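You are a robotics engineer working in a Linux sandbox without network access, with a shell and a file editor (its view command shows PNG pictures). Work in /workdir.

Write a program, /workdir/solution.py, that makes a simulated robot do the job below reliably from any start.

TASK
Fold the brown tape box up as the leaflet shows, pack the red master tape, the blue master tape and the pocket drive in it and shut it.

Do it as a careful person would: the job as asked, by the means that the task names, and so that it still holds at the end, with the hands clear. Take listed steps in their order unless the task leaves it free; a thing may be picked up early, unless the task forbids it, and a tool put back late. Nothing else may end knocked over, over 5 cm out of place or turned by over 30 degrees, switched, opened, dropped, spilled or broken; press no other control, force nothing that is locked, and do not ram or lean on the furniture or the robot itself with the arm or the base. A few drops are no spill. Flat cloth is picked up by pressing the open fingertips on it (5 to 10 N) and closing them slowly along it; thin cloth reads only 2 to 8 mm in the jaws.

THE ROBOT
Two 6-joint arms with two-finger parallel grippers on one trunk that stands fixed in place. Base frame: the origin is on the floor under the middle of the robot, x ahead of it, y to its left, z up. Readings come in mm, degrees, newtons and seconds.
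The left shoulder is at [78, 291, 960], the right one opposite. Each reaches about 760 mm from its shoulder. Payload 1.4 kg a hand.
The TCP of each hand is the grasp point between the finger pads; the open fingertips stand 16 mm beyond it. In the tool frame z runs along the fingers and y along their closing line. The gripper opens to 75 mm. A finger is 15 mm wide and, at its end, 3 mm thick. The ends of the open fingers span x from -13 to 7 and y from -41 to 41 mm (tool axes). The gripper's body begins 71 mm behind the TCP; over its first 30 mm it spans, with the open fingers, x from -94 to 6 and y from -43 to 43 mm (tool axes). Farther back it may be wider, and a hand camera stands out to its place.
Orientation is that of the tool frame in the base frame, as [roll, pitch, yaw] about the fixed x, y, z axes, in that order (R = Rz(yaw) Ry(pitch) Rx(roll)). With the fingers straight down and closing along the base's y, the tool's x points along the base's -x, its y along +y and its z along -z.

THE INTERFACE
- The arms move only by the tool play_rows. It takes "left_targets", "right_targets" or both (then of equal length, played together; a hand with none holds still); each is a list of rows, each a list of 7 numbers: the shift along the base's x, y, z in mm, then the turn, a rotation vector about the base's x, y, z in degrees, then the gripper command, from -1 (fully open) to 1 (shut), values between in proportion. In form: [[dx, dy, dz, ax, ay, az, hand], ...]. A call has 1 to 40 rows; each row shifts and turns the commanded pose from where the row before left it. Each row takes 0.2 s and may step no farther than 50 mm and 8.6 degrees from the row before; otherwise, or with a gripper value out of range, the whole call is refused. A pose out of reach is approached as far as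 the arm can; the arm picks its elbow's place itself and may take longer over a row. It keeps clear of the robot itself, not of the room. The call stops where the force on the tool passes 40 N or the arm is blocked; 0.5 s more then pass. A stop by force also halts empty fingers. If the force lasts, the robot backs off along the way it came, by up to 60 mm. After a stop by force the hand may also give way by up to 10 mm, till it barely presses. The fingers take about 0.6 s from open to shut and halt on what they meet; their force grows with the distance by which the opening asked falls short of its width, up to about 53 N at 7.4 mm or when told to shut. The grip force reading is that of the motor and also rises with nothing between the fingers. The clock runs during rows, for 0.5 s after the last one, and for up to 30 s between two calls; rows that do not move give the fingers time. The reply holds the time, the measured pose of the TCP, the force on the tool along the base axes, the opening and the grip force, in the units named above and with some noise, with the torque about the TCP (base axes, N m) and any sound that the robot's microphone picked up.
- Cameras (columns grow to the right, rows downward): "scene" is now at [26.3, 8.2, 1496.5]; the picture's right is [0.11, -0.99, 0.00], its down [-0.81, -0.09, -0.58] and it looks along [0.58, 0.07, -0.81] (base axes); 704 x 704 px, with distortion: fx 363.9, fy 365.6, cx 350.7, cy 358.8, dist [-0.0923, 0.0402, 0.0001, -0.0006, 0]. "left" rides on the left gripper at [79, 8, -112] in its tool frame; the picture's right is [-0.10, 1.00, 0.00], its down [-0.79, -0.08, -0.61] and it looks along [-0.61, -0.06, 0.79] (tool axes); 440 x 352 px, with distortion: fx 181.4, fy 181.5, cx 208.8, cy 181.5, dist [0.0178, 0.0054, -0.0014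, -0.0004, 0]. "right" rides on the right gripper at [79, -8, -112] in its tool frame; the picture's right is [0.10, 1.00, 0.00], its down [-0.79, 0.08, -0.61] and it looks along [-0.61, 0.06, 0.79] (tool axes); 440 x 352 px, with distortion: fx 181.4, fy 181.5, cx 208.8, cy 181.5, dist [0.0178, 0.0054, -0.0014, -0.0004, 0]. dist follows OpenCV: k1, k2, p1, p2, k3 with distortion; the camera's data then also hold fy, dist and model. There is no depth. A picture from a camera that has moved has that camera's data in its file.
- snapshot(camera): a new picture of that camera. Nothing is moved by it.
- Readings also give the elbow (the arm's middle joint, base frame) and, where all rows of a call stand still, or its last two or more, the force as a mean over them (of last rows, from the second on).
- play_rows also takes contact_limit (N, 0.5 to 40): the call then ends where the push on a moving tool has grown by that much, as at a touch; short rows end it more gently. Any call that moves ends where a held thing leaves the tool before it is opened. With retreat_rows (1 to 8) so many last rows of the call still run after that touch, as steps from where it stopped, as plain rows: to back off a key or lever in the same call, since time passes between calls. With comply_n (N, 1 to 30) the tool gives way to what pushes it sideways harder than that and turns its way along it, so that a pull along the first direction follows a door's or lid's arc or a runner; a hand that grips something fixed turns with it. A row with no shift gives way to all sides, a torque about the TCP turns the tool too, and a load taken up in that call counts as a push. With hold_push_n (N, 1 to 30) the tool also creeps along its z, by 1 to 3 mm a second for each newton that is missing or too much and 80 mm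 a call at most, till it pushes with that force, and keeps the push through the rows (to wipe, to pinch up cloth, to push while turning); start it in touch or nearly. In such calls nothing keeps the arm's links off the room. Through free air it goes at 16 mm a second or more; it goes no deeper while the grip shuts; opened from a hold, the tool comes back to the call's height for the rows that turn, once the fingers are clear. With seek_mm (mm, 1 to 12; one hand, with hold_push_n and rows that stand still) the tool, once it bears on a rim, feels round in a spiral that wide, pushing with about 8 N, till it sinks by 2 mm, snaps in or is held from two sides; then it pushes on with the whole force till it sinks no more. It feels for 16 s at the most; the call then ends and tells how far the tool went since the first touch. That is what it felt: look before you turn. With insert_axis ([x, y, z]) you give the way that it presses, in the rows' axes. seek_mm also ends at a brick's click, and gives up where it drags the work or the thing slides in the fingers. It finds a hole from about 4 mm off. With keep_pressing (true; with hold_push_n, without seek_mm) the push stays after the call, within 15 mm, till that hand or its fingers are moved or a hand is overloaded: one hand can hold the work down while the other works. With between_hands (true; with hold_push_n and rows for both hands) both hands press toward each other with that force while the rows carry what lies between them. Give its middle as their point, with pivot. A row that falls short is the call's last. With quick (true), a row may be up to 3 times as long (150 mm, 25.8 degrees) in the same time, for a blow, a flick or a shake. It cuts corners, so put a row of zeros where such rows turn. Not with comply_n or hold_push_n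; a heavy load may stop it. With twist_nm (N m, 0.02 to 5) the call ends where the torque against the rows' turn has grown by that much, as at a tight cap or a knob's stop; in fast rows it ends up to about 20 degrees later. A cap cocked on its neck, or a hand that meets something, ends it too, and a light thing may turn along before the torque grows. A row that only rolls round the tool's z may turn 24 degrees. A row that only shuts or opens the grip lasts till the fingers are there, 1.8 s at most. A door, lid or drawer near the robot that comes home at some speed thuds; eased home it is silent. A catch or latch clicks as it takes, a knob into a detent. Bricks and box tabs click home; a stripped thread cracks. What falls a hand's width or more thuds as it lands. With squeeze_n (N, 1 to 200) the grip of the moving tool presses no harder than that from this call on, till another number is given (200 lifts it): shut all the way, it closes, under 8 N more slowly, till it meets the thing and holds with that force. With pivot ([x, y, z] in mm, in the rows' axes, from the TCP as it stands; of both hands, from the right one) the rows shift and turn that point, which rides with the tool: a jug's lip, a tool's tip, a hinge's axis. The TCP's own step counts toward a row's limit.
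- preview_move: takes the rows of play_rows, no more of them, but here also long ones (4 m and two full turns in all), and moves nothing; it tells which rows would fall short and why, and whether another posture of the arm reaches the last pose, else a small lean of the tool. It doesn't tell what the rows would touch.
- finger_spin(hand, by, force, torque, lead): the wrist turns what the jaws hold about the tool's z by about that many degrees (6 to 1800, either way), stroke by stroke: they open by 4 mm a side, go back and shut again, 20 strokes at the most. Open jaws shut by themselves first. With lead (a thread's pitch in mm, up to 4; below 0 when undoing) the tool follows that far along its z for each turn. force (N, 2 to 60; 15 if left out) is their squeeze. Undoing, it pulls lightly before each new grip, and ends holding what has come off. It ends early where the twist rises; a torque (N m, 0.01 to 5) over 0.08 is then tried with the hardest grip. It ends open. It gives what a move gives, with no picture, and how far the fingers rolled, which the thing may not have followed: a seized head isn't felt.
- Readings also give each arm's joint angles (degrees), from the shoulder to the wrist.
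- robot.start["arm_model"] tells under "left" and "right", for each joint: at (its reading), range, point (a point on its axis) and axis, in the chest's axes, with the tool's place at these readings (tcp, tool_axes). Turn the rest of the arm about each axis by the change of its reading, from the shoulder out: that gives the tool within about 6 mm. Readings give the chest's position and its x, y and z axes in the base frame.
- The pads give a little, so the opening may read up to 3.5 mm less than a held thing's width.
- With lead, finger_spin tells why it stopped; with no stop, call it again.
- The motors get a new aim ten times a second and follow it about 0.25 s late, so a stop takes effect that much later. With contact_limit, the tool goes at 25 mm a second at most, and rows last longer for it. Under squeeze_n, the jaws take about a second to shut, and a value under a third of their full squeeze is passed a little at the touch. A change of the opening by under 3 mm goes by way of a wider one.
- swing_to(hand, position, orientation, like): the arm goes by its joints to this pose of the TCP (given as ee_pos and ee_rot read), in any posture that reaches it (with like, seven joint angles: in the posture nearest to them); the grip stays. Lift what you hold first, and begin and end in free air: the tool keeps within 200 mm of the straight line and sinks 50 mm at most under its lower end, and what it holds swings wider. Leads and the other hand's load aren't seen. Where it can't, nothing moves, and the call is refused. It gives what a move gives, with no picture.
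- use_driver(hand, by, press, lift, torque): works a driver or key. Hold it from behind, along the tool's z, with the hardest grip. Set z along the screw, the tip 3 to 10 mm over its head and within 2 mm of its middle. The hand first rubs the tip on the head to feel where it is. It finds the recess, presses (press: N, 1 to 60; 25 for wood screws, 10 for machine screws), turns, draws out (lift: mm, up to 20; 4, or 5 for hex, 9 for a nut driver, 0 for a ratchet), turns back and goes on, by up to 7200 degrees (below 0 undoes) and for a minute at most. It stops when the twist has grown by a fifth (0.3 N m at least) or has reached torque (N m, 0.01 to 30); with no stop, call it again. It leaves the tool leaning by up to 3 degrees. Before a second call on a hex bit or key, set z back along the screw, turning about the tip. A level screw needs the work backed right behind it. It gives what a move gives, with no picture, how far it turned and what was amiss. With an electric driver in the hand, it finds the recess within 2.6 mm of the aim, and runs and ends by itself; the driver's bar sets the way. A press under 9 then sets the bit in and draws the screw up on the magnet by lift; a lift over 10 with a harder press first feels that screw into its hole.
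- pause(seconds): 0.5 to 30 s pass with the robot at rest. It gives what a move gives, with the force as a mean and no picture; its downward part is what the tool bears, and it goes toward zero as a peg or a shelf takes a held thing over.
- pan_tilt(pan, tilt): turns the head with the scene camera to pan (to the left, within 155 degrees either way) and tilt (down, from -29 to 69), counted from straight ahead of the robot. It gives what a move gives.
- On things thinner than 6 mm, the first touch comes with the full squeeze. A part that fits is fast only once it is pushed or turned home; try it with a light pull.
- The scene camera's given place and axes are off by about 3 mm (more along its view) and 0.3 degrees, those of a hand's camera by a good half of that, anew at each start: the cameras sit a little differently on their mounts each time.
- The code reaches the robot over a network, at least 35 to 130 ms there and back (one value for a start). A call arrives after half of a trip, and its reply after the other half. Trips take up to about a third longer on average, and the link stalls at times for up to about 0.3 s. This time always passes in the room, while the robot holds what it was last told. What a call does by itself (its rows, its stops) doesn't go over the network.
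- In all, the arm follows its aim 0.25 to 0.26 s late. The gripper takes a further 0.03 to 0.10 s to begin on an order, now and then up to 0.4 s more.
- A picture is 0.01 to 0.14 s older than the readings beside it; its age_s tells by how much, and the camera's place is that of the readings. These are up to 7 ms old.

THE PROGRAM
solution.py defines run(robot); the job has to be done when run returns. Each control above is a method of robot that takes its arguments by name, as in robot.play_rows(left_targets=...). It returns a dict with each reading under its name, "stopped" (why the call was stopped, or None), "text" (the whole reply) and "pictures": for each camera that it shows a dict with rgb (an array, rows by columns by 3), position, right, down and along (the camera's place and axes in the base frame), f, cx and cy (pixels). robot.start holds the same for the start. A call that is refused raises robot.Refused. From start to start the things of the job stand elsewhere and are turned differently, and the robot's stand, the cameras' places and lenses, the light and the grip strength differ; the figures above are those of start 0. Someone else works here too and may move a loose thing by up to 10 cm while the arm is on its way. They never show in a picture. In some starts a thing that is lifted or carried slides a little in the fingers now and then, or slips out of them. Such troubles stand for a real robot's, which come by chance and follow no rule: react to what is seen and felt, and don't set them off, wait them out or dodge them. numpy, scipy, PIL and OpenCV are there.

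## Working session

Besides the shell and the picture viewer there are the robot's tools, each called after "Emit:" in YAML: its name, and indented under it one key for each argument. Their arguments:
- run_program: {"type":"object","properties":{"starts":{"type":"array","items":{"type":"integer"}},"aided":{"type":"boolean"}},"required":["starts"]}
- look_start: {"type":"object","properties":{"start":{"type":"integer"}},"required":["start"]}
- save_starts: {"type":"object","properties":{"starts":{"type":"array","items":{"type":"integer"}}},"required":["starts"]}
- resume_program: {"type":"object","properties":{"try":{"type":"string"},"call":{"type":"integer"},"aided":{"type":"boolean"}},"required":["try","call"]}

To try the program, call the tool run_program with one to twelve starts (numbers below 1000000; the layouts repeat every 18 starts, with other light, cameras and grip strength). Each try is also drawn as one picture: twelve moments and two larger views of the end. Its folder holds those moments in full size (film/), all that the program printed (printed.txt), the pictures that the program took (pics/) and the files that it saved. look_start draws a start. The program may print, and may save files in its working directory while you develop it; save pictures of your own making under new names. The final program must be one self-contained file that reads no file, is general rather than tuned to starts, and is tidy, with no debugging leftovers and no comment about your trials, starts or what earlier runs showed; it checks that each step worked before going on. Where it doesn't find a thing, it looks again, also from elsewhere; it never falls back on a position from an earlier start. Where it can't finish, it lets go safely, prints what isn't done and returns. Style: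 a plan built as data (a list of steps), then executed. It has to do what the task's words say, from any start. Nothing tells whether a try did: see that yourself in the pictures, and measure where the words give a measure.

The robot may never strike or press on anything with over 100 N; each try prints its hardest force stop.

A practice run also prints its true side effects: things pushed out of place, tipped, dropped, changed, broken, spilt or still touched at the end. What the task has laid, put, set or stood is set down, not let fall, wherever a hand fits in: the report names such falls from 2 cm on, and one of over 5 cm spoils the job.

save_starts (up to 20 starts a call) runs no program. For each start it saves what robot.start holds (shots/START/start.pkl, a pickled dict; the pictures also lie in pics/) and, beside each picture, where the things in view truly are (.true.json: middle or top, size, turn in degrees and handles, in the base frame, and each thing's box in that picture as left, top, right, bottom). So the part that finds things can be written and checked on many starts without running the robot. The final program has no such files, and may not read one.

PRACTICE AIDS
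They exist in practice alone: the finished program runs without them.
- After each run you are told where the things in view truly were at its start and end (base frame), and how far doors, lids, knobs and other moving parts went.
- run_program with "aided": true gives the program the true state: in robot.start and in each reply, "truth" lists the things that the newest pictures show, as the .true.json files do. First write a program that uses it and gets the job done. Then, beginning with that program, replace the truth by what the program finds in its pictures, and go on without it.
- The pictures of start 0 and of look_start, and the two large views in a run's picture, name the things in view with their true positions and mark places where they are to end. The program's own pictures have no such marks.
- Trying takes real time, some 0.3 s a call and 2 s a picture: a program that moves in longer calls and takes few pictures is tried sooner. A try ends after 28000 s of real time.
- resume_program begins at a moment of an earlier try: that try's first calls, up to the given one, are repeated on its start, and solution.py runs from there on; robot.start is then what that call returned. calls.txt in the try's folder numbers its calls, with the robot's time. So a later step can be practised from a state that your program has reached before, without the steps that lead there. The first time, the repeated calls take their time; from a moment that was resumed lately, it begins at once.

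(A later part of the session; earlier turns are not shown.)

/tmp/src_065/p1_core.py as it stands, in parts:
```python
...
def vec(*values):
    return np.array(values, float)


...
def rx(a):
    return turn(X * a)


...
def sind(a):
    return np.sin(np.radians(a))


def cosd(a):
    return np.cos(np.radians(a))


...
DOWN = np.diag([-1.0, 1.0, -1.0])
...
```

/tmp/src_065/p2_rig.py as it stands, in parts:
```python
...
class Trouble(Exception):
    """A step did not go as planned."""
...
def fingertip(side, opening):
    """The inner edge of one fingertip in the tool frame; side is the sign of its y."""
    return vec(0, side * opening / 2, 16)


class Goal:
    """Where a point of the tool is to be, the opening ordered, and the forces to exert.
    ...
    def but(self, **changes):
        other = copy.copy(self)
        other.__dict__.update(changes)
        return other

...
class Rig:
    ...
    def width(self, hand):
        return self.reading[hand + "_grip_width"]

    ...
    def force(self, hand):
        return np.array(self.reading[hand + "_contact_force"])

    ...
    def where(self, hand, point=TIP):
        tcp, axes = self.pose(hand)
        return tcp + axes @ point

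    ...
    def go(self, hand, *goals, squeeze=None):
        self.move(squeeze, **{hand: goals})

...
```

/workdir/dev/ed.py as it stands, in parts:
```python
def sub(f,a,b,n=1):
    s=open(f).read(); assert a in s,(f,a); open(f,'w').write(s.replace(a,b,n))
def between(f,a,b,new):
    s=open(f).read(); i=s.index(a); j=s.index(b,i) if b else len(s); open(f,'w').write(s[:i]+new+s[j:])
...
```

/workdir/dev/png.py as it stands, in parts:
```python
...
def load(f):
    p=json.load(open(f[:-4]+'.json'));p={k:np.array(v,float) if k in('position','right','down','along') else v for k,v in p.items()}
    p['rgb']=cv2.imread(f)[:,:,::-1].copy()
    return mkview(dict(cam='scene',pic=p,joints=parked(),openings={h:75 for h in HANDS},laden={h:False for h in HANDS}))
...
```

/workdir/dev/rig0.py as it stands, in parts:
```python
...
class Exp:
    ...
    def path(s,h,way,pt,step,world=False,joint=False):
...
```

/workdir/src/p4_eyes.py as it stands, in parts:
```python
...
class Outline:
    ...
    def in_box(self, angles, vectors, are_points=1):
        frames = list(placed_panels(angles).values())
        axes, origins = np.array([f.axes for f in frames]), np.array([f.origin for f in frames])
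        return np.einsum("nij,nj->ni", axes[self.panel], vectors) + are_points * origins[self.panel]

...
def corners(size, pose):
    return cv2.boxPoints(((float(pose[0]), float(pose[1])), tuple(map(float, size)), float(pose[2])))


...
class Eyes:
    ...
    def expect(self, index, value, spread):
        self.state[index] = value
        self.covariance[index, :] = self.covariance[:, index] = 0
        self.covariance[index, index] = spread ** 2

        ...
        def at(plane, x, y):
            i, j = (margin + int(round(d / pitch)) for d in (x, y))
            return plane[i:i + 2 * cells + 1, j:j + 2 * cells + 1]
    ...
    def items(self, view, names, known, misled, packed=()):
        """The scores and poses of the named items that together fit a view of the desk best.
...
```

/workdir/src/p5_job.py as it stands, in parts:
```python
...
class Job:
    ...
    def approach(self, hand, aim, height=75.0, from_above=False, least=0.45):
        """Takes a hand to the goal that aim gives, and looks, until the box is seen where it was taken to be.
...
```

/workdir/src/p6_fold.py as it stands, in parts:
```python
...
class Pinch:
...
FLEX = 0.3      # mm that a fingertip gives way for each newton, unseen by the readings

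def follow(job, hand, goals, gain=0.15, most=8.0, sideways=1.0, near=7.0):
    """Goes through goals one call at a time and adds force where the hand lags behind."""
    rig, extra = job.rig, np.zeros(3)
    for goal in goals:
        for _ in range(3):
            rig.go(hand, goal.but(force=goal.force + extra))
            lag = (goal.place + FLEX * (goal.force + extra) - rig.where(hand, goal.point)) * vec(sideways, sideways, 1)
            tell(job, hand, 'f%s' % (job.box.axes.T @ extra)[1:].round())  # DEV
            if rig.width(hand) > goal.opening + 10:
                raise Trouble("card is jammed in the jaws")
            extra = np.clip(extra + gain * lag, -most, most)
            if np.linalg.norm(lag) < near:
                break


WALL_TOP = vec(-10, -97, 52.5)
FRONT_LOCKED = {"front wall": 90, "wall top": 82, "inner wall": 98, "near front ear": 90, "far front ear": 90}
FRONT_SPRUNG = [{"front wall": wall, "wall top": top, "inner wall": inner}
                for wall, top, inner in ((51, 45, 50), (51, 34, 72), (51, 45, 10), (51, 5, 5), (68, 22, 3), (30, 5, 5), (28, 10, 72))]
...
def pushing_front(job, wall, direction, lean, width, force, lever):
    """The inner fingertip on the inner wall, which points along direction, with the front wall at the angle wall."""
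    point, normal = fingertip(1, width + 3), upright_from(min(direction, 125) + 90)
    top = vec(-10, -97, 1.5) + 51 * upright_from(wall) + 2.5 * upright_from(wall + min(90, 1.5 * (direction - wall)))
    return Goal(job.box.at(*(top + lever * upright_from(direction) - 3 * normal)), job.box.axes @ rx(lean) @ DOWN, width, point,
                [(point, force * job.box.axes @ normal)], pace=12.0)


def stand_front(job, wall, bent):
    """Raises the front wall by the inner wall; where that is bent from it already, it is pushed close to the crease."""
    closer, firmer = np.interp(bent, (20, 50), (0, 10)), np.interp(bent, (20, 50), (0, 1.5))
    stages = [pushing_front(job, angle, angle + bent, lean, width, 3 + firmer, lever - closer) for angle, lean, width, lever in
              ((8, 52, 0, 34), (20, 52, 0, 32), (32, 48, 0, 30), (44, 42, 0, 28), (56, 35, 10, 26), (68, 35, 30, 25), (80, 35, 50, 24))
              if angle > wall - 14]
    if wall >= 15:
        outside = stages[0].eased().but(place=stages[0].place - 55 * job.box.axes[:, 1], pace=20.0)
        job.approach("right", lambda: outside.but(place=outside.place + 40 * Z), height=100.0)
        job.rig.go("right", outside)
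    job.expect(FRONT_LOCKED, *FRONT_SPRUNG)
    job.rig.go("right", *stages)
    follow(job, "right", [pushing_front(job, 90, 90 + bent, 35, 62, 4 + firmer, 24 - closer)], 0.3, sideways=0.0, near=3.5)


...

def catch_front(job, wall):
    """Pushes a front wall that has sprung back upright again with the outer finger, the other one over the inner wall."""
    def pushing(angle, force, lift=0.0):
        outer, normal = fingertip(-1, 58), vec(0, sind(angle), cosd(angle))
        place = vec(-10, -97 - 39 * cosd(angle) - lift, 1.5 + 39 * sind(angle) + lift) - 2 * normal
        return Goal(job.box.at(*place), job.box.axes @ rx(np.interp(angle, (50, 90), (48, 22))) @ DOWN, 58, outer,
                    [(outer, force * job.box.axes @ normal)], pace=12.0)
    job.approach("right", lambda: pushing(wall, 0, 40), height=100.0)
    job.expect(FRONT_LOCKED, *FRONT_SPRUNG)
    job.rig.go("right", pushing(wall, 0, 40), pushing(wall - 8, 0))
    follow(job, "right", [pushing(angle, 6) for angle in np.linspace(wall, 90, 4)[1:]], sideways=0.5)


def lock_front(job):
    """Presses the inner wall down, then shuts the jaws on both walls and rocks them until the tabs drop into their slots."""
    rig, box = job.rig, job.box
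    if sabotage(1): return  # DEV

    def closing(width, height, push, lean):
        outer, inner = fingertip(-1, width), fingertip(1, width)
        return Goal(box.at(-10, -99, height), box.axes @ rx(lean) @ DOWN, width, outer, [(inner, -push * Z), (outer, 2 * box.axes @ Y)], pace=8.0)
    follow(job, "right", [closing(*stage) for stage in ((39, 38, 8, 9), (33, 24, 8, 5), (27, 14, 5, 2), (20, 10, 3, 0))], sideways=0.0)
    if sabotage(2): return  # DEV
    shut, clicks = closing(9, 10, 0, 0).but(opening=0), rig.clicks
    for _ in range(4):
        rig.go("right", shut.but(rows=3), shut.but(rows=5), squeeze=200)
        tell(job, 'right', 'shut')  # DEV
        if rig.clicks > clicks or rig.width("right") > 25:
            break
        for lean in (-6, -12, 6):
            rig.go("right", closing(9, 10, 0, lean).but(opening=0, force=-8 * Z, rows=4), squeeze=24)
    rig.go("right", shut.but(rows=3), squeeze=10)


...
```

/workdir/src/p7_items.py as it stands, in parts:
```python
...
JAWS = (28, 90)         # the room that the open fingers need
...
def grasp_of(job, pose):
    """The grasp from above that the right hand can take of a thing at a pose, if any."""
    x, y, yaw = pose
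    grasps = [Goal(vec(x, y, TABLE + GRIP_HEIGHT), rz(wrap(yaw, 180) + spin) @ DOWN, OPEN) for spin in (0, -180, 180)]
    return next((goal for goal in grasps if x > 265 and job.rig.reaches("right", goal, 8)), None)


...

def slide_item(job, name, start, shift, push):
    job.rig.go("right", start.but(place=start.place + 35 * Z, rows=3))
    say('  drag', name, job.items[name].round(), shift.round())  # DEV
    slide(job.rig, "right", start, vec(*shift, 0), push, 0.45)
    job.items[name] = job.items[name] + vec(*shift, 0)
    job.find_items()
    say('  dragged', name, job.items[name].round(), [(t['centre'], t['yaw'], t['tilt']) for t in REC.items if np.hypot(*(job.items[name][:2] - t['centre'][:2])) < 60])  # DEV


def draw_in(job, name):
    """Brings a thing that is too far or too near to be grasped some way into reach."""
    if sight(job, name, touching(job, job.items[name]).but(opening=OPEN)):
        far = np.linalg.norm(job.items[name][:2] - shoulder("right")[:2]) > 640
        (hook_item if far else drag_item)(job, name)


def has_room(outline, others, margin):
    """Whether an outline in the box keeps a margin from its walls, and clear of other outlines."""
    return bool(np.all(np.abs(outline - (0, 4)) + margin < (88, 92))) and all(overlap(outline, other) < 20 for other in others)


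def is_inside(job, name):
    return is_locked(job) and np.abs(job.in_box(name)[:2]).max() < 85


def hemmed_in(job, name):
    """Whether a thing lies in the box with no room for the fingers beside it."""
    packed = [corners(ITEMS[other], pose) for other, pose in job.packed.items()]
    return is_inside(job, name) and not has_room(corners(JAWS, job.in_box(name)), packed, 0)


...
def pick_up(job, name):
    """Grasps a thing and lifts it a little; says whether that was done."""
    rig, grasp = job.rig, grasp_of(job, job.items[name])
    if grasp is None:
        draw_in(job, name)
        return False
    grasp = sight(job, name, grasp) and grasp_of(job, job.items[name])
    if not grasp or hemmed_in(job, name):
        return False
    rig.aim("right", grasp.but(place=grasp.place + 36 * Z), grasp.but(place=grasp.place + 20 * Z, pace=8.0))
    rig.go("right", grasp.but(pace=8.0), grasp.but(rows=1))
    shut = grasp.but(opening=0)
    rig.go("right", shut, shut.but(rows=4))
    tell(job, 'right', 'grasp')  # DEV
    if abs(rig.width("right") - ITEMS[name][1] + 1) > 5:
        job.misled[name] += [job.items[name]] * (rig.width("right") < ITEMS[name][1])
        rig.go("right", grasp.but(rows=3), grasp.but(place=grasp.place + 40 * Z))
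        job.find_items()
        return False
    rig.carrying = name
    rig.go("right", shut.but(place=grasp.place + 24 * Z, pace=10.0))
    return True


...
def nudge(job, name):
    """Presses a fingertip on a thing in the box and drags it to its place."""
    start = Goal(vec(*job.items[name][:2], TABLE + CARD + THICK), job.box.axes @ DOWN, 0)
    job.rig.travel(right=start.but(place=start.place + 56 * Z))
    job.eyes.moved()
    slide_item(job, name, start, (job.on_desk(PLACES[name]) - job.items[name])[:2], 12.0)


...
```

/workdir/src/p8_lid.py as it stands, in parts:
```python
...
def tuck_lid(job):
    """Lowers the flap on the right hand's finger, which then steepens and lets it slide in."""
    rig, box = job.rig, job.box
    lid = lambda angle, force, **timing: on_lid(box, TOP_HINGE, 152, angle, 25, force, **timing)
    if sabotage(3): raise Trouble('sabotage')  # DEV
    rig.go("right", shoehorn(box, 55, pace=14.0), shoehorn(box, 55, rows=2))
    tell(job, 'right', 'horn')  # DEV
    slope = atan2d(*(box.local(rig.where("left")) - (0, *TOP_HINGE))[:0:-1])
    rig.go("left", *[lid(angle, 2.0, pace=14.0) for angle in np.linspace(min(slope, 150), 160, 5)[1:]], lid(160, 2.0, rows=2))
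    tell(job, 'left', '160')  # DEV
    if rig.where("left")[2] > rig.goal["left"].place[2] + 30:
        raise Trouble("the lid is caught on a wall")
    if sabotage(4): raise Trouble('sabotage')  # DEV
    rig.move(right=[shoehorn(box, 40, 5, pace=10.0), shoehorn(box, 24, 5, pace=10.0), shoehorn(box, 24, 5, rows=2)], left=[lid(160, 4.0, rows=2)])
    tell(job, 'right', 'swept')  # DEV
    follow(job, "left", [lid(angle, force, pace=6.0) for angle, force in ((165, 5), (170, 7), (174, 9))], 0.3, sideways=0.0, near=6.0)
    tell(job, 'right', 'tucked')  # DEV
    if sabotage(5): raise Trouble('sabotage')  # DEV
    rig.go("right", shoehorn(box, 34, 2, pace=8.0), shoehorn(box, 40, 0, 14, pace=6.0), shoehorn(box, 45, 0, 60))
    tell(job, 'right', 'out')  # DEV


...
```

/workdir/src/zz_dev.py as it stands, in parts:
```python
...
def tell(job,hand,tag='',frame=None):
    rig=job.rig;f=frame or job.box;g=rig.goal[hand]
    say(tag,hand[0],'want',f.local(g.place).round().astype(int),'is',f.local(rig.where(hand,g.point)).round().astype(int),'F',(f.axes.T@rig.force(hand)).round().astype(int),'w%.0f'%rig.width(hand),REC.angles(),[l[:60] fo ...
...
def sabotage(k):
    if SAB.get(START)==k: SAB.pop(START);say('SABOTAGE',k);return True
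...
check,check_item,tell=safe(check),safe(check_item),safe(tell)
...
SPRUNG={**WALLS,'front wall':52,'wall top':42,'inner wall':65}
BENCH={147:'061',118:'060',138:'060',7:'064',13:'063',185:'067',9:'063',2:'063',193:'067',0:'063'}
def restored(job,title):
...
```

```bash
cd /workdir; for s in 138 144 7; do echo "== $s"; awk '/===== roll/,/===== fold up the far wing/' runs/076_start$s/log.txt | cut -c1-170 | head -42; done
```

```text
== 138
#223 ===== roll and lock the front wall t=437 
#231   moved box(391,130,1)6/0 
#238 lifted l want [-64 -96  58] is [-64 -92  59] F [-1  1  0] w2 box(390,129,21)5/9 nFE=90 
#239 under r want [ -10 -188   12] is [ -11 -190   10] F [-1 -1  1] w0 box(386,132,21)7/9 FW=1 nFE=88 
#245 square l want [-35  45   1] is [-42  52   1] F [ 0  0 25] w54 box(386,136,0)7/0 FW=6 WT=3 nS=89 
#247 f[0. 0.] r want [ -10 -100   79] is [ -9 -93  89] F [ 2 -2  1] w62 box(387,137,0)8/0 FW=90 WT=9 nFE=90 IW=7 fFE=90 
#248 f[ 0. -3.] r want [ -10 -100   79] is [ -9 -94  85] F [ 1 -1  4] w62  
#249 f[ 0. -5.] r want [ -10 -100   79] is [-10 -99  74] F [ 0 -2  2] w62 WT=5 IW=4 
#250   hinge error 0
#250 d95 r12 m170 o0 r want [ -10 -100   79] is [ -13 -100   65] F [ 1 -3  1] w62 WT=4 IW=2 
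#251 d118 r22 m170 o4 r want [-10 -97  73] is [ -9 -90  73] F [ 3 -9 -2] w62 box(388,140,3)9/1 WT=9 nFE=110 fFE=101 BW=2 
#252 d129 r15 m170 o3 r want [-10 -84  75] is [ -8 -91  67] F [-1 -9  0] w60 box(389,142,0)10/0 nFE=111 IW=4 
#253 d137 r16 m170 o5 r want [-10 -83  71] is [ -8 -88  66] F [  0 -13   4] w55 WT=12 nFE=115 fFE=103 
#254 d141 r15 m170 o5 r want [-10 -80  69] is [ -8 -88  65] F [  0 -12   4] w54 box(389,143,0)10/0  
#255 d140 r16 m170 o6 r want [-10 -79  68] is [ -7 -88  66] F [  0 -13   6] w52 WT=14 nFE=117 
#256 d143 r16 m205 o6 r want [-10 -79  68] is [ -7 -87  65] F [  3 -12   8] w52  
#257 d144 r16 m240 o6 r want [-10 -78  67] is [ -8 -87  65] F [  0 -13   7] w52 box(389,144,0)10/0  
#258 d144 r15 m275 o6 r want [-10 -78  67] is [ -8 -87  65] F [ -1 -13   6] w52  
#259 d144 r15 m310 o6 r want [-10 -79  67] is [ -8 -87  65] F [  1 -13   6] w52  
#260 d144 r16 m345 o6 r want [-10 -79  67] is [ -7 -87  65] F [ -1 -13   8] w52  
#261 d144 r16 m380 o6 r want [-10 -78  67] is [ -7 -87  65] F [ -1 -13   7] w52  
#262 d144 r16 m415 o6 r want [-10 -78  67] is [ -7 -87  65] F [  0 -14   7] w52  
#263 d144 r16 m450 o6 r want [-10 -78  67] is [ -7 -87  65] F [  1 -13   7] w52  
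#264 d144 r16 m485 o6 r want [-10 -78  67] is [ -7 -87  65] F [  2 -13   7] w52  
#265 d145 r16 m520 o6 r want [-10 -78  67] is [ -8 -86  65] F [  1 -12   8] w52 fS=84 
#266 d148 r16 m555 o6 r want [-10 -77  67] is [ -7 -86  64] F [  1 -12   7] w51 WT=19 
#267 d150 r16 m590 o6 r want [-10 -77  66] is [ -7 -86  64] F [  1 -12   8] w50  
#269 off r want [ -10 -102  118] is [  -7 -105  120] F [0 0 0] w64 box(389,145,0)10/0 FW=52 WT=7 nFE=87 IW=1 fFE=87 
#276 TROUBLE the inner wall did not lock box(392,144,0)10/0 nS=83 BW=0 
#289   moved box(397,132,1)6/0 
#294 square l want [-35  45   1] is [-40  46   2] F [-1  1 25] w54 box(396,132,0)6/0 nS=90 fS=85 
#297 look r    0.68 0.53 s2 n239 d[6.2 0.4 0.2] 
#300 f[0. 0.] r want [-10 -97  79] is [-12 -90  85] F [-3 -3  0] w62 FW=90 WT=14 nFE=90 IW=6 fFE=91 
#301 f[ 0. -2.] r want [-10 -97  79] is [-13 -90  84] F [-2 -3  3] w62  
#302 f[ 0. -4.] r want [-10 -97  79] is [-12 -91  81] F [ 1 -1  2] w62  
#303   hinge error 6
#303 d102 r29 m170 o0 r want [ -10 -101   79] is [-12 -93  81] F [-3 -4  2] w62 WT=17 IW=7 
#304 d117 r27 m170 o-1 r want [-10 -88  77] is [-12 -86  78] F [-2 -6  3] w62 WT=26 nFE=95 IW=12 fFE=94 
#305 d134 r25 m170 o-1 r want [-10 -81  75] is [-12 -81  73] F [-1 -5  4] w60 WT=42 nFE=97 
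#306 d154 r23 m170 o-0 r want [-10 -76  70] is [-12 -77  66] F [-3 -5  3] w55 WT=57 fFE=96 
#307 d172 r21 m170 o1 r want [-10 -71  63] is [-11 -75  59] F [-3 -5  6] w49 WT=72 fFE=98 
#308 d194 r28 m170 o4 r want [-10 -66  55] is [-11 -67  50] F [-2 -3  5] w43 WT=90 nFE=95 fFE=96 fS=90 
== 144
#290 ===== roll and lock the front wall t=620 
#298   moved box(397,131,0)1/0 
#305 lifted l want [-64 -95  58] is [-62 -95  59] F [-1  0  0] w2 box(395,128,21)1/9 nFE=89 
#306 under r want [ -10 -188   12] is [  -7 -190   10] F [ 0 -1 -1] w0 box(388,134,21)4/10 nFE=86 
#312 square l want [-35  45   1] is [-41  48   4] F [-2  1 25] w55 box(390,137,0)5/0 nS=89 FW=6 WT=3 IW=3 
#314 f[0. 0.] r want [ -10 -100   79] is [ -9 -91  88] F [-2 -4  2] w62 box(391,138,0)5/0 nFE=90 FW=90 WT=7 IW=6 fFE=91 
#315 f[ 0. -3.] r want [ -10 -100   79] is [-10 -92  86] F [ 0 -3  2] w62  
#316 f[ 0. -5.] r want [ -10 -100   79] is [-13 -99  65] F [ 0 -3  1] w62 WT=3 IW=2 
#317   hinge error 2
#317 d95 r12 m170 o0 r want [ -10 -102   79] is [-13 -99  64] F [ 0 -2  2] w61  
#318 d119 r21 m170 o4 r want [-10 -97  73] is [ -9 -90  72] F [ 0 -9 -3] w61 box(393,141,2)7/1 nFE=112 WT=9 fFE=96 
#319 d129 r18 m170 o4 r want [-10 -83  75] is [ -6 -88  69] F [ 0 -9 -1] w59 box(395,144,0)8/0 IW=4 
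#320 d135 r17 m170 o4 r want [-10 -80  73] is [ -6 -88  67] F [ -1 -13   4] w56 nFE=116 WT=12 
#321 d137 r17 m170 o5 r want [-10 -79  70] is [ -6 -87  67] F [  1 -12   4] w54 box(395,145,0)8/0  
#322 d139 r17 m205 o5 r want [-10 -78  70] is [ -6 -86  66] F [ -2 -14   5] w54 WT=14 
#323 d142 r17 m240 o5 r want [-10 -78  69] is [ -6 -86  66] F [  0 -13   6] w53  
#324 d144 r18 m275 o5 r want [-10 -77  68] is [ -6 -84  66] F [  1 -12   7] w51 box(395,146,0)8/0 WT=17 
#325 d145 r17 m310 o5 r want [-10 -75  68] is [ -6 -85  65] F [  0 -12   8] w51  
#326 d145 r17 m345 o5 r want [-10 -76  67] is [ -6 -85  65] F [  1 -12   8] w51  
#327 d146 r17 m380 o5 r want [-10 -76  67] is [ -7 -85  65] F [  0 -12   7] w51  
#328 d144 r16 m415 o5 r want [-10 -76  67] is [ -6 -86  65] F [  1 -14   9] w56 nFE=118 WT=21 
#329 d147 r18 m450 o6 r want [-10 -77  67] is [ -6 -84  65] F [  3 -11   7] w51  
#330 d150 r18 m485 o5 r want [-10 -74  66] is [ -6 -83  65] F [  3 -11   8] w50 box(395,147,0)8/0 WT=24 
#331 d151 r17 m520 o5 r want [-10 -74  65] is [ -6 -83  64] F [  1 -12   9] w49  
#332 d151 r17 m555 o5 r want [-10 -74  65] is [ -6 -83  64] F [  1 -12   9] w49  
#333 d152 r18 m590 o5 r want [-10 -74  65] is [ -6 -83  64] F [  0 -12   9] w49  
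#334 d152 r17 m625 o5 r want [-10 -73  65] is [ -6 -83  64] F [  1 -12  10] w49  
#336 off r want [-10 -98 118] is [  -9 -100  118] F [ 0 -1 -1] w63 nFE=87 FW=52 WT=11 IW=1 fFE=87 
#343 TROUBLE the inner wall did not lock box(397,147,0)8/0 nS=82 
#356   moved box(397,132,0)0/0 
#361 square l want [-35  45   1] is [-40  48   3] F [-2  2 27] w54 nS=89 
#367 f[0. 0.] r want [-10 -94  79] is [-11 -86  86] F [-1 -3  2] w62 box(398,132,0)0/0 nFE=90 FW=90 WT=20 IW=6 fFE=92 
#368 f[ 0. -2.] r want [-10 -94  79] is [-12 -86  84] F [0 0 3] w62  
#369 f[ 0. -4.] r want [-10 -94  79] is [-10 -88  80] F [ 1 -2  3] w62  
#370   hinge error 6
#370 d106 r27 m170 o0 r want [-10 -99  79] is [-11 -91  79] F [ 0 -3  4] w62  
#371 d121 r27 m170 o-0 r want [-10 -86  77] is [-11 -85  77] F [-3 -7  3] w62 nFE=103 WT=30 IW=10 fFE=94 
#372 d134 r25 m170 o-0 r want [-10 -80  74] is [-11 -81  73] F [-1 -5  3] w59 nFE=108 WT=41 fFE=97 
#373 d142 r24 m170 o-0 r want [-10 -76  70] is [-10 -79  71] F [ 0 -5  4] w55 WT=48 IW=12 
#374 d145 r24 m170 o0 r want [-10 -74  67] is [-10 -78  69] F [-1 -5  5] w53 nFE=110 WT=49 fFE=98 
#375 d159 r23 m205 o1 r want [-10 -73  66] is [-11 -75  64] F [-1 -6  5] w51 WT=61 fS=84 
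#376 d164 r22 m205 o1 r want [-10 -70  60] is [-10 -75  62] F [ 0 -5  9] w48 nFE=107 WT=65 IW=14 
== 7
#237 ===== roll and lock the front wall t=467 
#245   moved box(395,127,0)0/0 
#252 lifted l want [-64 -95  58] is [-62 -94  61] F [-2  1  0] w2 box(394,125,20)0/9 nFE=89 
#253 under r want [ -10 -188   12] is [  -9 -191   10] F [ 0 -1  0] w0 box(386,132,20)3/9 nFE=86 
#257 look l    0.45 0.71 s3 n207 d[  7.4 -12.1   1.7] 
#259 square l want [-35  45   1] is [-45  49   2] F [ 1  0 26] w56 box(385,135,0)3/0 nS=92 IW=2 WT=3 FW=6 
#261 f[0. 0.] r want [ -10 -100   79] is [-10 -90  86] F [-1 -4  1] w62 nFE=89 IW=6 WT=6 FW=84 fFE=88 
#262 f[ 0. -2.] r want [ -10 -100   79] is [-10 -93  77] F [ 0 -2  1] w62 IW=4 WT=5 
#263   hinge error 10
#263 d95 r26 m170 o0 r want [ -10 -107   79] is [-11 -96  79] F [ 2 -2  0] w62 FW=86 
#264 d118 r28 m170 o-0 r want [-10 -90  78] is [-11 -85  78] F [-2 -4  0] w62 IW=8 WT=11 FW=91 fFE=91 
#265 d130 r28 m170 o-1 r want [-10 -80  74] is [-10 -79  76] F [-2 -5  5] w60 nFE=99 IW=11 WT=19 fFE=94 
#266 d140 r26 m170 o-1 r want [-10 -76  71] is [-11 -77  72] F [-2 -6  6] w56 nFE=100 WT=27 
#267 d152 r25 m170 o-0 r want [-10 -73  68] is [-11 -74  68] F [-2 -5  6] w53 WT=40 
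#268 d166 r24 m170 o-0 r want [-10 -70  63] is [-10 -72  62] F [-3 -4  6] w49 WT=54 fFE=98 
#269 d173 r25 m170 o1 r want [-10 -66  58] is [-11 -70  59] F [-2 -4  8] w44 WT=63 
#270 d180 r26 m170 o3 r want [-10 -62  54] is [-10 -69  56] F [ 0 -5  7] w42 WT=71 fS=86 
#271 d181 r27 m170 o4 r want [-10 -60  51] is [-10 -68  56] F [-2 -6  9] w42  
#272 d182 r27 m170 o5 r want [-10 -59  51] is [-10 -67  56] F [-1 -6  9] w42 WT=72 
#273 d181 r27 m170 o5 r want [-10 -59  51] is [-10 -67  56] F [-1 -6  9] w42  
#274 d181 r27 m170 o5 r want [-10 -59  51] is [-10 -67  56] F [ 0 -6  8] w42  
#275 d181 r27 m170 o5 r want [-10 -59  51] is [-10 -67  56] F [ 0 -6  8] w42 box(385,136,0)3/0 WT=74 
#276 d183 r27 m170 o5 r want [-10 -59  51] is [-10 -67  55] F [ 0 -4  8] w42  
#277 d184 r27 m170 o5 r want [-10 -59  51] is [-10 -67  54] F [ 0 -5  8] w42 WT=77 
#278 d185 r27 m170 o5 r want [-10 -59  51] is [-10 -67  54] F [ 0 -5  8] w42 WT=79 fS=87 
#279 d185 r27 m170 o5 r want [-10 -59  51] is [-10 -67  54] F [ 0 -4  7] w42  
#280 d186 r27 m170 o5 r want [-10 -59  51] is [-10 -67  54] F [ 1 -4  8] w42 IW=10 WT=81 
#282 f[0. 0.] r want [-10 -99  38] is [ -10 -100   37] F [-2 -2  6] w40 nFE=94 IW=12 WT=98 fS=91 fFE=95 
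#283 f[ 0. -0.] r want [-10 -99  24] is [ -9 -94  21] F [-3 -1  6] w34 IW=40 fFE=93 
#284 f[ 0. -0.] r want [-10 -99  14] is [ -9 -93  15] F [3 1 4] w25 nFE=92 IW=58 
#285 f[ 0. -1.] r want [-10 -99  10] is [-10 -92  15] F [ 0 -4  5] w21 nFE=90 IW=66 WT=94 FW=89 fS=90 fFE=90 
#286 shut r want [-10 -99  10] is [ -9 -92  17] F [3 1 1] w8 IW=109 WT=71 
#290 shut r want [-10 -99  10] is [ -9 -92  15] F [-3 -2  0] w8 IW=96 WT=84 
#292 off r want [-10 -94 118] is [-11 -94 114] F [-4 -1 -1] w26  
#299 look s  overview  0.60 0.83 s11 n460 d[ 3.5 -3.5 -0.1] 
#303 top r want [-10 -81  48] is [-13 -83  44] F [ 1  1 16] w0 box(392,136,0)4/0 IW=92 WT=88 
#307 look s  overview  0.60 0.91 s11 n458 d[ 5.2 -1.7 -0.1] 
#307 ===== fold up the far wing t=594 box(391,136,1)4/0 
```

```bash
cd /workdir; awk '/===== roll/,/END/' runs/076_start118/log.txt | cut -c1-170 | sed -n 14,90p
```

```text
#255 d166 r24 m170 o-0 r want [-10 -71  65] is [-11 -71  62] F [-2 -4  6] w51 WT=59 fFE=95 
#256 d188 r25 m170 o1 r want [-10 -65  58] is [-10 -69  53] F [-2 -5  6] w44 WT=81 IW=10 fFE=97 fS=88 
#257 d202 r36 m170 o4 r want [-10 -61  51] is [-10 -59  43] F [ 0 -1  4] w44 nFE=92 WT=98 fFE=93 fS=90 
#258 f[0. 0.] r want [-10 -99  38] is [-10 -96  31] F [-1 -1  6] w39 IW=16 fFE=92 
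#259   (the held thing left the tool;)
#260 f[0. 1.] r want [-10 -99  24] is [ -9 -95  26] F [-1 -1  6] w33 box(392,127,0)4/0 nFE=90 IW=35 fFE=90 
#261   (the held thing left the tool;)
#262 f[0. 0.] r want [-10 -99  14] is [-10 -94  20] F [ 0 -1  5] w27 IW=52 
#263 f[ 0. -1.] r want [-10 -99  14] is [-10 -94  16] F [-1 -2  5] w27 IW=55 
#264 f[ 0. -2.] r want [-10 -99  10] is [-10 -93  15] F [-1 -4  5] w23 IW=62 
#264 SABOTAGE 2
#265 off r want [-10 -89 118] is [-11 -85 117] F [4 4 1] w36 nFE=88 WT=57 IW=30 FW=52 fFE=86 fS=86 
#274 TROUBLE the inner wall did not lock box(395,127,0)4/0 nS=84 
#282 look l    0.66 0.84 s1 n218 d[-2.2  7.9 -0. ] WT:40/57 IW:48/30
#287   moved box(401,121,1)-1/0 
#290 look l    0.79 0.80 s2 n198 d[-2.3  8.4  0.7] WT:39/57 IW:48/30
#292 square l want [-35  45   1] is [-43  48  -1] F [ 1 -2 22] w52 box(400,121,0)-1/0 nS=90 
#295 look r    0.92 0.96 s2 n217 d[-2.1  7.8  0.8] WT:41/57 IW:48/30
#297 f[0. 0.] r want [ -10 -115   36] is [ -9 -98  49] F [-1 -3  0] w58 nFE=90 FW=88 fFE=91 
#298 f[-1. -2.] r want [ -10 -115   36] is [  -8 -100   47] F [ 0 -1  1] w58 FW=86 fFE=89 
#299 f[-2. -3.] r want [ -10 -115   36] is [  -9 -105   42] F [ 1 -1  1] w58 FW=79 
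#300 f[-3. -4.] r want [ -10 -107   39] is [ -11 -105   35] F [-3 -2  1] w58 WT=62 FW=77 
#301 f[-3. -4.] r want [-10 -99  40] is [-11 -98  34] F [-3 -4  3] w58 IW=32 FW=86 
#302 f[0. 0.] r want [-10 -99  38] is [-11 -98  23] F [-1  0  2] w39 WT=86 IW=46 FW=87 fS=89 
#303 f[0. 2.] r want [-10 -99  38] is [-11 -98  24] F [-2 -1  1] w39  
#304 f[0. 4.] r want [-10 -99  38] is [-12 -97  25] F [-2 -3  2] w39 IW=44 
#305 f[0. 5.] r want [-10 -99  24] is [-11 -97  25] F [-4 -4  3] w31 WT=91 IW=50 FW=89 
#306 f[0. 5.] r want [-10 -99  14] is [-11 -96  24] F [-3 -3  2] w30 WT=95 
#307 f[0. 4.] r want [-10 -99  14] is [-10 -96  24] F [-2 -2  4] w27  
#308 f[0. 2.] r want [-10 -99  14] is [-10 -96  21] F [-1 -2  3] w27 IW=53 
#309 f[0. 1.] r want [-10 -99  10] is [-10 -90  13] F [-3 -4  3] w34 WT=88 IW=62 
#309 TROUBLE card is jammed in the jaws  
#311   anchor refused left
#318 look l    0.79 0.82 s1 n238 d[-2.8  8.7  0.5] WT:48/57 IW:53/41
#323   moved box(402,121,1)-1/0 nS=84
#326 look l    0.73 0.80 s2 n193 d[-2.8  8.   0.5] WT:46/57 IW:52/41
#328 square l want [-35  45   1] is [-43  46   0] F [ 2 -2 22] w53 box(400,121,0)-1/0 nS=90 nFE=87 WT=57 IW=41 FW=51 fFE=86 fS=85 
#331 look r    0.92 0.83 s1 n225 d[-1.   8.6  0.6] WT:47/57 IW:52/41
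#333 f[0. 0.] r want [ -10 -115   36] is [-10 -98  47] F [-1 -1  0] w58 nFE=90 FW=88 fFE=91 
#334 f[-1. -1.] r want [ -10 -115   36] is [  -9 -100   46] F [-2 -2  0] w58 FW=86 fFE=89 
#335 f[-2. -3.] r want [ -10 -115   36] is [  -9 -105   41] F [-2 -2  2] w58 FW=80 
#336 f[-3. -4.] r want [ -10 -107   39] is [ -10 -106   35] F [-2 -4  1] w58 FW=75 fFE=87 
#337 f[-3. -3.] r want [-10 -99  40] is [ -11 -102   33] F [-1 -4  1] w59 FW=79 
#338 f[-3. -2.] r want [-10 -99  40] is [ -10 -101   33] F [ 1 -3  0] w59 FW=81 
#339 f[0. 0.] r want [-10 -99  38] is [  -9 -101   32] F [-3 -2  6] w44 box(400,122,0)-1/0 WT=-3 IW=122 FW=80 fS=88 
#340 f[0. 1.] r want [-10 -99  24] is [-10 -97  28] F [-1 -2  7] w42 IW=128 FW=82 fFE=89 fS=90 
#341 f[ 0. -0.] r want [-10 -99  14] is [-10 -93  27] F [-2 -2  8] w41 IW=129 
#341 TROUBLE card is jammed in the jaws  
#351 look l    0.72 0.84 s1 n234 d[-2.5  8.3  0.5] WT:44/17 IW:51/77
#356   moved box(403,121,1)-1/0 nS=84
#359 look l    0.82 0.80 s1 n195 d[-2.9  8.6  0.5] WT:43/17 IW:52/76
#361 square l want [-35  45   1] is [-43  47  -1] F [ 2 -1 21] w53 box(401,121,0)-1/0 nS=89 nFE=87 WT=17 IW=76 FW=51 fFE=86 fS=85 
#364 look r    0.94 0.80 s2 n233 d[-0.1 10.5  0.5] WT:41/17 IW:52/76
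#366 f[0. 0.] r want [ -10 -117   35] is [ -10 -101   46] F [ 0 -1 -2] w58 nFE=90 WT=24 FW=89 fFE=89 
#367 f[-1. -2.] r want [ -10 -117   35] is [  -9 -102   45] F [ 0 -2  0] w58  
#368 f[-2. -3.] r want [ -10 -117   35] is [ -10 -107   41] F [-3 -3  0] w58 FW=81 
#369 f[-3. -4.] r want [ -10 -108   39] is [ -11 -106   36] F [-2 -3  1] w58 FW=79 
#370 f[-3. -4.] r want [-10 -99  40] is [ -11 -103   33] F [-1 -4  1] w58 FW=84 
#371 f[-3. -3.] r want [-10 -99  40] is [ -11 -101   33] F [-2 -4  0] w58 FW=86 
#372 f[0. 0.] r want [-10 -99  38] is [ -12 -101   20] F [-1 -2  2] w39 WT=37 IW=101 FW=88 
#373 f[0. 2.] r want [-10 -99  38] is [ -13 -100   20] F [-2 -2  1] w39  
#374 f[0. 5.] r want [-10 -99  38] is [ -12 -101   22] F [-2 -1 -1] w39  
#375 f[0. 7.] r want [-10 -99  24] is [ -12 -100   23] F [-1 -3  1] w32 WT=41 IW=104 
#376 f[0. 7.] r want [-10 -99  14] is [-13 -99  23] F [-2 -3  1] w27 WT=43 IW=107 
#377 f[0. 6.] r want [-10 -99  14] is [-12 -99  23] F [-1 -4  2] w27  
#378 f[0. 5.] r want [-10 -99  14] is [-12 -99  23] F [ 0 -2  3] w27  
#379 f[0. 3.] r want [-10 -99  10] is [-12 -99  20] F [-4 -6  2] w19 WT=48 IW=116 FW=90 fS=87 
#380 f[0. 2.] r want [-10 -99  10] is [-11 -99  16] F [ 0 -2  4] w18  
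#381 shut r want [-10 -99  10] is [-10 -98  14] F [ 1 -1  1] w8 WT=57 IW=122 
#385 shut r want [-10 -99  10] is [-10 -98  11] F [-1 -3  0] w8 box(402,122,0)0/0 WT=61 IW=118 
#389 shut r want [-10 -99  10] is [ -8 -97   9] F [-1 -4 -1] w8 box(403,123,0)0/0  
#393 shut r want [-10 -99  10] is [ -8 -97   7] F [-1 -3 -2] w8 WT=64 IW=116 
#398 off r want [-10 -94 118] is [-12 -95 115] F [-4 -3 -1] w26 box(404,124,0)1/0 nFE=87 WT=24 IW=77 FW=52 fFE=86 fS=86 
#405 TROUBLE the inner wall did not lock box(409,124,0)1/0 nS=84 
#413 look l    0.82 0.82 s2 n193 d[-2.3  7.5  0.1] WT:45/24 IW:56/77
#415 square l want [-35  45   1] is [-42  47   0] F [ 2  0 21] w54 box(408,124,0)1/0 nS=90 
#418 look r    0.95 0.84 s3 n231 d[-0.5 10.8 -0. ] WT:44/24 IW:56/77
```

```bash
cd /workdir; python3 - <<'E'
import pickle,numpy as np
L=pickle.load(open('runs/076_start118/log.pkl','rb'))
for n in list(range(255,266))+list(range(301,311))+list(range(338,343)):
    name,k,o=L[n]
    r=k.get('right_targets')
    print(n,name,'sq',k.get('squeeze_n'),[round((1-x[6])*37.5,1) for x in r] if r else None,'w',o.get('right_grip_width'),'g',o.get('right_grasp_force'),'lw',o.get('left_grip_width'),o.get('left_grasp_force'),'t',o.get('time'),str(o.get('stopped'))[:40])
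E
grep -l "jammed" runs/06[4-9]*/log.txt runs/07*/log.txt runs/06[4-9]*/printed.txt 2>/dev/null; grep -c "did not lock" runs/06[5-8]*/printed.txt | grep -v ":0"; cat runs/06[5-8]*/printed.txt | grep trouble | sort | uniq -c | sort -rn | cut -c1-150
```

```text
255 play_rows sq None [53.0, 50.6] w 50.7 g 0.0 lw 56.2 8.1 t 512.7 None
256 play_rows sq None [47.7, 44.7] w 44.5 g 0.1 lw 56.2 8.4 t 513.7 None
257 play_rows sq None [43.9, 43.0] w 43.7 g 0.5 lw 56.2 8.2 t 515.1 None
258 play_rows sq None [42.3, 41.7, 41.0, 40.3, 39.7, 39.0] w 38.8 g 2.5 lw 56.2 8.1 t 517.4 None
259 play_rows sq None [36.0, 33.0] w 31.5 g 3.4 lw 56.0 7.1 t 518.7 stopped in row 2 (right hand): the held 
260 play_rows sq None [33.0, 33.0, 33.0] w 33.2 g 2.5 lw 53.0 6.5 t 520.4 None
261 play_rows sq None [30.0, 27.0] w 29.4 g 0.6 lw 53.0 5.5 t 521.5 stopped in row 2 (right hand): the held 
262 play_rows sq None [27.0, 27.0, 27.0] w 26.7 g 2.9 lw 53.0 5.8 t 522.7 None
263 play_rows sq None [27.0] w 26.8 g 2.1 lw 53.0 6.2 t 523.5 None
264 play_rows sq None [20.0] w 22.7 g 27.9 lw 53.0 5.5 t 524.8 None
265 play_rows sq 200 [25.6, 31.1, 36.7, 36.7, 36.7, 36.7, 36.7, 36.7] w 36.2 g 0.1 lw 53.0 6.3 t 527.1 None
301 play_rows sq None [58.0, 58.0] w 58.1 g 0.8 lw 51.6 7.9 t 597.2 None
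302 play_rows sq None [54.2, 50.4, 46.6, 42.8, 39.0] w 39.3 g 1.2 lw 51.6 7.4 t 599.4 None
303 play_rows sq None [39.0] w 39.3 g 0.7 lw 51.6 7.5 t 600.1 None
304 play_rows sq None [39.0] w 39.3 g 1.0 lw 51.6 7.8 t 600.9 None
305 play_rows sq None [36.0, 33.0] w 30.7 g 1.9 lw 51.6 6.9 t 602.3 None
306 play_rows sq None [30.0, 27.0] w 29.7 g 0.6 lw 51.6 6.8 t 603.4 None
307 play_rows sq None [27.0] w 27.3 g 1.7 lw 51.6 7.5 t 604.1 None
308 play_rows sq None [27.0] w 27.3 g 2.1 lw 51.6 6.8 t 604.9 None
309 play_rows sq None [20.0] w 33.7 g 1.6 lw 51.4 7.2 t 606.1 None
310 play_rows sq 200 None w 20.9 g 10.3 lw 75.2 0.1 t 609.3 None
338 play_rows sq None [58.0] w 58.8 g 1.0 lw 53.0 5.1 t 667.7 None
339 play_rows sq None [54.2, 50.4, 46.6, 42.8, 39.0] w 44.5 g 55.4 lw 53.0 5.3 t 669.4 None
340 play_rows sq None [36.0, 33.0] w 42.1 g 53.9 lw 53.0 6.0 t 670.9 None
341 play_rows sq None [30.0, 27.0] w 41.3 g 49.8 lw 53.0 5.1 t 671.9 None
342 play_rows sq 200 None w 38.6 g 47.4 lw 75.2 0.1 t 675.1 None
runs/070_start202/log.txt
runs/076_start118/log.txt
runs/068_start202/printed.txt:5
runs/068_start205/printed.txt:1
     11 trouble: the blue tape could not be picked up
      6 trouble: the inner wall did not lock
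      3 trouble: a move was stopped: stopped in row 8 (right hand): the held thing left the tool; the commanded pose is now the measured one
      1 trouble: the things could not be put aside
      1 trouble: a move was stopped: stopped in row 4 (right hand): the force on the tool passed its limit at 40 N (the readings are from after the st
      1 trouble: a move was stopped: stopped in row 2 (left hand): the force on the tool passed its limit at 40 N (the readings are from after the sto
      1 trouble: a move was stopped: stopped in row 16 (right hand): the held thing left the tool; the commanded pose is now the measured one
      1 trouble: a move was stopped: stopped in row 1 (right hand): the held thing left the tool; the commanded pose is now the measured one
      1 trouble: a move was stopped: stopped in row 1 (right hand): the force on the tool passed its limit at 40 N (the readings are from after the st
      1 trouble: a move was stopped: row 25 (row 25: the arm would meet the other arm; short by 4.0 mm and 2.0 degrees)
```

```bash
cd /workdir; cp -r src /tmp/src_076; python3 - <<'E'
import sys; sys.path.insert(0,'dev')
from ed import *
between(F,'def follow(','WALL_TOP = ','''def follow(job, hand, goals, gain=0.15, near=7.0):
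    """Goes through goals one call at a time and adds force where the hand stays too high or too low."""
    rig, extra = job.rig, 0.0
    for goal in goals:
        for _ in range(3):
            rig.go(hand, goal.but(force=goal.force + extra * Z))
            lag = goal.place[2] + FLEX * (goal.force[2] + extra) - rig.where(hand, goal.point)[2]
            tell(job, hand, 'f%.0f' % extra)  # DEV
            if rig.width(hand) > goal.opening + 10 and rig.reading[hand + "_grasp_force"] > 20:
                raise Trouble("card is jammed in the jaws")
            extra = np.clip(extra + gain * lag, -8, 8)
            if abs(lag) < near:
                break


''')
sub(F,'''    follow(job, "right", [pushing_front(job, 90, 90 + bent, 35, 62, 4 + firmer, 24 - closer)], 0.3, sideways=0.0, near=3.5)
''','''    slip_to(job.rig, "right", pushing_front(job, 90, 90 + bent, 35, 62, 4 + firmer, 24 - closer))


def slip_to(rig, hand, goal):
    """Slides a fingertip that sticks on upright card to a goal's height, by a force that grows until it gives."""
    extra = 0.0
    for _ in range(7):
        rig.go(hand, goal.but(force=goal.force + extra * Z))
        lag = goal.place[2] - rig.where(hand, goal.point)[2]
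        tell(JOB, hand, 's%.1f' % extra)  # DEV
        if abs(lag) < 4.5:
            break
        extra = extra * (extra * lag > 0) + np.clip(0.3 * lag, -1.5, 2.0) if extra * lag > 0 else np.clip(0.3 * lag, -2.5, 2.5)
    rig.go(hand, goal.but(force=goal.force + 0.3 * extra * Z))
''')
sub(F,"extra = extra * (extra * lag > 0) + np.clip(0.3 * lag, -1.5, 2.0) if extra * lag > 0 else np.clip(0.3 * lag, -2.5, 2.5)",
      "extra = np.sign(lag) * (abs(extra) + 1.0 if extra * lag > 0 else min(2.5, 0.3 * abs(lag)))")
between(F,'def catch_front(','    if sabotage(2)','''def astride_front(job, width, height, push, lean, hold=2.0):
    """The outer finger holds the front wall upright while the inner one pushes the inner wall down."""
    box, outer, inner = job.box, fingertip(-1, width), fingertip(1, width)
    return Goal(box.at(-10, -99, height), box.axes @ rx(lean) @ DOWN, width, outer, [(inner, -push * Z), (outer, hold * box.axes @ Y)], pace=8.0)


def catch_front(job, wall):
    """Pushes a front wall that has sprung back upright again with the outer finger, and lays the inner wall level with the other."""
    def pushing(angle, force, lift=0.0):
        outer, normal = fingertip(-1, 58), vec(0, sind(angle), cosd(angle))
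        place = vec(-10, -97 - 39 * cosd(angle) - lift, 1.5 + 39 * sind(angle) + lift) - 2 * normal
        return Goal(job.box.at(*place), job.box.axes @ rx(np.interp(angle, (50, 90), (48, 22))) @ DOWN, 58, outer,
                    [(outer, force * job.box.axes @ normal)], pace=12.0)
    job.approach("right", lambda: pushing(wall, 0, 40), height=100.0)
    job.expect(FRONT_LOCKED, *FRONT_SPRUNG)
    job.rig.go("right", pushing(wall, 0, 40), pushing(wall - 8, 0), *[pushing(angle, 6) for angle in np.linspace(wall, 90, 4)[1:]])
    tell(job, 'right', 'caught')  # DEV
    follow(job, "right", [astride_front(job, *stage, 6.0) for stage in ((46, 46, 3, 16), (41, 40, 7, 11))])


def lock_front(job):
    """Presses the inner wall down, then shuts the jaws on both walls and rocks them until the tabs drop into their slots."""
    rig = job.rig
    if sabotage(1): return  # DEV
    follow(job, "right", [astride_front(job, *stage) for stage in ((39, 38, 8, 9), (33, 24, 8, 5), (27, 14, 5, 2), (20, 10, 3, 0))])
''')
sub(F,'shut, clicks = closing(9, 10, 0, 0)','shut, clicks = astride_front(job, 9, 10, 0, 0)')
sub(F,'rig.go("right", closing(9, 10, 0, lean)','rig.go("right", astride_front(job, 9, 10, 0, lean)')
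sub(L,'0.3, sideways=0.0, near=6.0)','0.3, near=6.0)')
# items
sub(I,'''    return is_inside(job, name) and not has_room(corners(JAWS, job.in_box(name)), packed, 0)''',
'''    return is_inside(job, name) and not (has_room(corners(JAWS, job.in_box(name)), packed, 0) and grasp_of(job, job.items[name]))''')
sub(I,'"""Whether a thing lies in the box with no room for the fingers beside it."""','"""Whether a thing lies in the box so that the fingers cannot get down beside it."""')
sub(I,'''    if grasp is None:
        draw_in(job, name)
        return False
''','''    if grasp is None:
        if not is_inside(job, name):
            draw_in(job, name)
        return False
''')
sub(I,'def slide_item(job, name, start, shift, push):','def slide_item(job, name, start, shift, push, grip=0.45):')
sub(I,'vec(*shift, 0), push, 0.45)','vec(*shift, 0), push, grip)')
sub(I,'- job.items[name])[:2], 12.0)','- job.items[name])[:2], 12.0, 0.22)')
E
grep -n "follow(" src/*.py; sed -i "s/^BENCH={147:'061'/BENCH={144:'076',111:'076',147:'061'/" src/zz_dev.py; dev/mk.sh 'OVERRIDE=0;GO_ON=False;bench("roll");STOP=2;ATTEMPTS=3;SAB={118:2,147:2}'; awk '/===== pack the red/,/END/' runs/076_start111/log.txt | cut -c1-200 | head -60
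```

```text
src/p6_fold.py:247:def follow(job, hand, goals, gain=0.15, near=7.0):
src/p6_fold.py:428:    follow(job, "right", [astride_front(job, *stage, 6.0) for stage in ((46, 46, 3, 16), (41, 40, 7, 11))])
src/p6_fold.py:435:    follow(job, "right", [astride_front(job, *stage) for stage in ((39, 38, 8, 9), (33, 24, 8, 5), (27, 14, 5, 2), (20, 10, 3, 0))])
src/p8_lid.py:113:    follow(job, "left", [lid(angle, force, pace=6.0) for angle, force in ((165, 5), (170, 7), (174, 9))], 0.3, near=6.0)
#483 ===== pack the red tape t=960 box(412,6,0)3/0 fl=71
#491   moved box(400,10,0)0/0 
#497 item r red tape 0.71 [ 385. -230.    3.] [5.2 3.3 3. ]
#500 grasp r want [ -17 -244    6] is [ -17 -243    5] F [0 0 0] w57 WT=81 
#508 put r want [ 45 -12   9] is [ 43 -12   7] F [-1 -1  1] w57  
#509 TROUBLE DEV slip box(404,10,0)0/0  
#517 item s red tape 0.55 [456.  -1.  88.] [11.   3.5 -1. ]
#520 item r red tape 0.67 [448.   0.  93.] [3. 4. 4.]
#520   hemmed in [ 42.6 -14.2  92.8] False
#522   drag red tape [448.   0.  93.] [ -4. -22.]
#523 slid r want [444 -22  19] is [441 -38  16] F [ 2  4 12] w0  
#528   dragged red tape [442. -34.  91.] [([439.0, -38.0, 761.0], -91.0, 0)]
#531 item r red tape 0.60 [443. -35.  89.] [3.9 3.1 0. ]
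#534 grasp r want [ 37 -49   6] is [ 36 -48   4] F [1 2 0] w57  
#540 put r want [ 39 -36   9] is [ 36 -36   5] F [-1 -2  0] w57 box(404,9,0)0/0  
#543 item r red tape 0.60 [440. -22.  97.] [0.9 4.1 7. ]
#543   packed red tape [array([ 35., -35.,  10., -90.]), array([  69., -284.,    7.,    6.]), array([ -25., -360.,    7.,    0.])]
#543 ===== pack the blue tape t=1077 
#549 item r blue tape 0.68 [ 477. -272.    6.] [4.5 2.7 0. ]
#552 grasp r want [  72 -286    6] is [  71 -286    7] F [1 0 1] w57  
#559 put r want [-39 -36   9] is [-42 -33  12] F [-1 -1  3] w57  
#562 item r blue tape 0.63 [364. -18.  88.] [ 2.9  3.5 -2. ]
#562   packed blue tape [array([ 36., -35.,  10., -90.]), array([-42., -31.,  10., -90.]), array([ -24., -360.,    7.,    0.])]
#562 ===== pack the pocket drive t=1110 box(403,9,0)0/0 
#568 item r pocket drive 0.86 [ 383. -349.   -2.] [ 4.2  1.5 -2. ]
#571 grasp r want [ -23 -363    6] is [ -23 -363    6] F [-1  0  0] w49  
#579 put r want [15 55  9] is [14 55  9] F [-4 -2  3] w49 fBE=86 
#580 TROUBLE DEV slip fBE=80 
#591 item r pocket drive 0.76 [418.  70.  10.] [1.  3.1 3. ]
#592   drag pocket drive [418.  70.  10.] [-42. -42.]
#593 slid r want [383  35  16] is [380  30  16] F [ 4  4 14] w0 box(393,-2,0)0/0  
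#598 item s pocket drive 0.46 [380.  22.   7.] [3.2 0.4 1. ]
#598   dragged pocket drive [380.  22.   7.] [([377.0, 22.0, 761.0], 6.0, 0)]
#598   hemmed in [-14.3  20.8   7.1] True
#598   packed pocket drive [array([ 36., -38.,  10., -87.]), array([-44., -44.,  10., -84.]), array([-16.,  24.,  10.,   6.])]
#598 ===== press the front wall home t=1187 
#602 top r want [-10 -81  48] is [-10 -85  43] F [ 0  3 21] w0 WT=88 IW=91 
#603 ===== shut the lid t=1202 
#611   moved box(399,-62,0)0/0 
#615 clamp r want [  0 -94  32] is [ -4 -95  29] F [0 0 7] w9 IW=93 
#619 flap up l want [-20 222 207] is [-25 224 202] F [ 1  0 -2] w2 box(398,-61,3)0/2 FW=90 lid=42 fl=53 
#620 flap off l want [-20 319 147] is [-20 319 147] F [-1  0 -1] w40 box(401,-60,0)-1/0 lid=16 fl=63 
#621 under l want [-10 300  26] is [-11 298  25] F [-2 -2  2] w0  
#622 118 l want [-10  28 189] is [ -9  24 187] F [0 0 1] w0 nBE=93 BW=2 
#624 horn r want [  0 -90  54] is [  0 -89  53] F [-1  1  2] w40 box(401,-62,0)-1/0 WT=87 
#625 160 l want [-10 -45 108] is [-11 -46 102] F [-1 -1  0] w0 lid=24 
#626 swept r want [  0 -90  54] is [  0 -93  49] F [0 1 2] w41 box(401,-68,0)-1/0  
#627 f[0. 0.] l want [-10 -50  96] is [-15 -43  76] F [0 0 0] w0  
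#628 f[0. 6.] l want [-10 -50  96] is [ -9 -57  94] F [-2  4  0] w0  
#629 f[0. 6.] l want [-10 -53  83] is [-11 -57  83] F [0 1 1] w0  
#630 f[0. 6.] l want [-10 -55  72] is [-15 -50  58] F [0 1 0] w0  
#631 f[0. 8.] l want [-10 -55  72] is [-13 -53  60] F [ 2 -1  0] w0  
#632 f[0. 8.] l want [-10 -55  72] is [-13 -53  60] F [ 1 -1  1] w0  
#632 tucked r want [  0 -90  54] is [  0 -93  49] F [0 1 2] w41  
#633 out r want [   0 -132   96] is [   1 -133   95] F [-1  0  0] w41 box(401,-70,0)-1/0  
#634 press l want [-10 -56  56] is [-23 -30  19] F [ 1 -1  8] w0  
#638 look s  overview  0.90 0.88 s11 n504 d[1.1 3.9 0.8] lid:14/24
#638 TROUBLE the lid does not stay shut fl=70 
#647 clamp r want [  0 -94  32] is [ -3 -94  29] F [ 0 -1  7] w9 box(401,-68,0)-1/0  
#650 look l    0.70 0.56 s2 n284 d[ 1.9  1.2 -0. ] 
```

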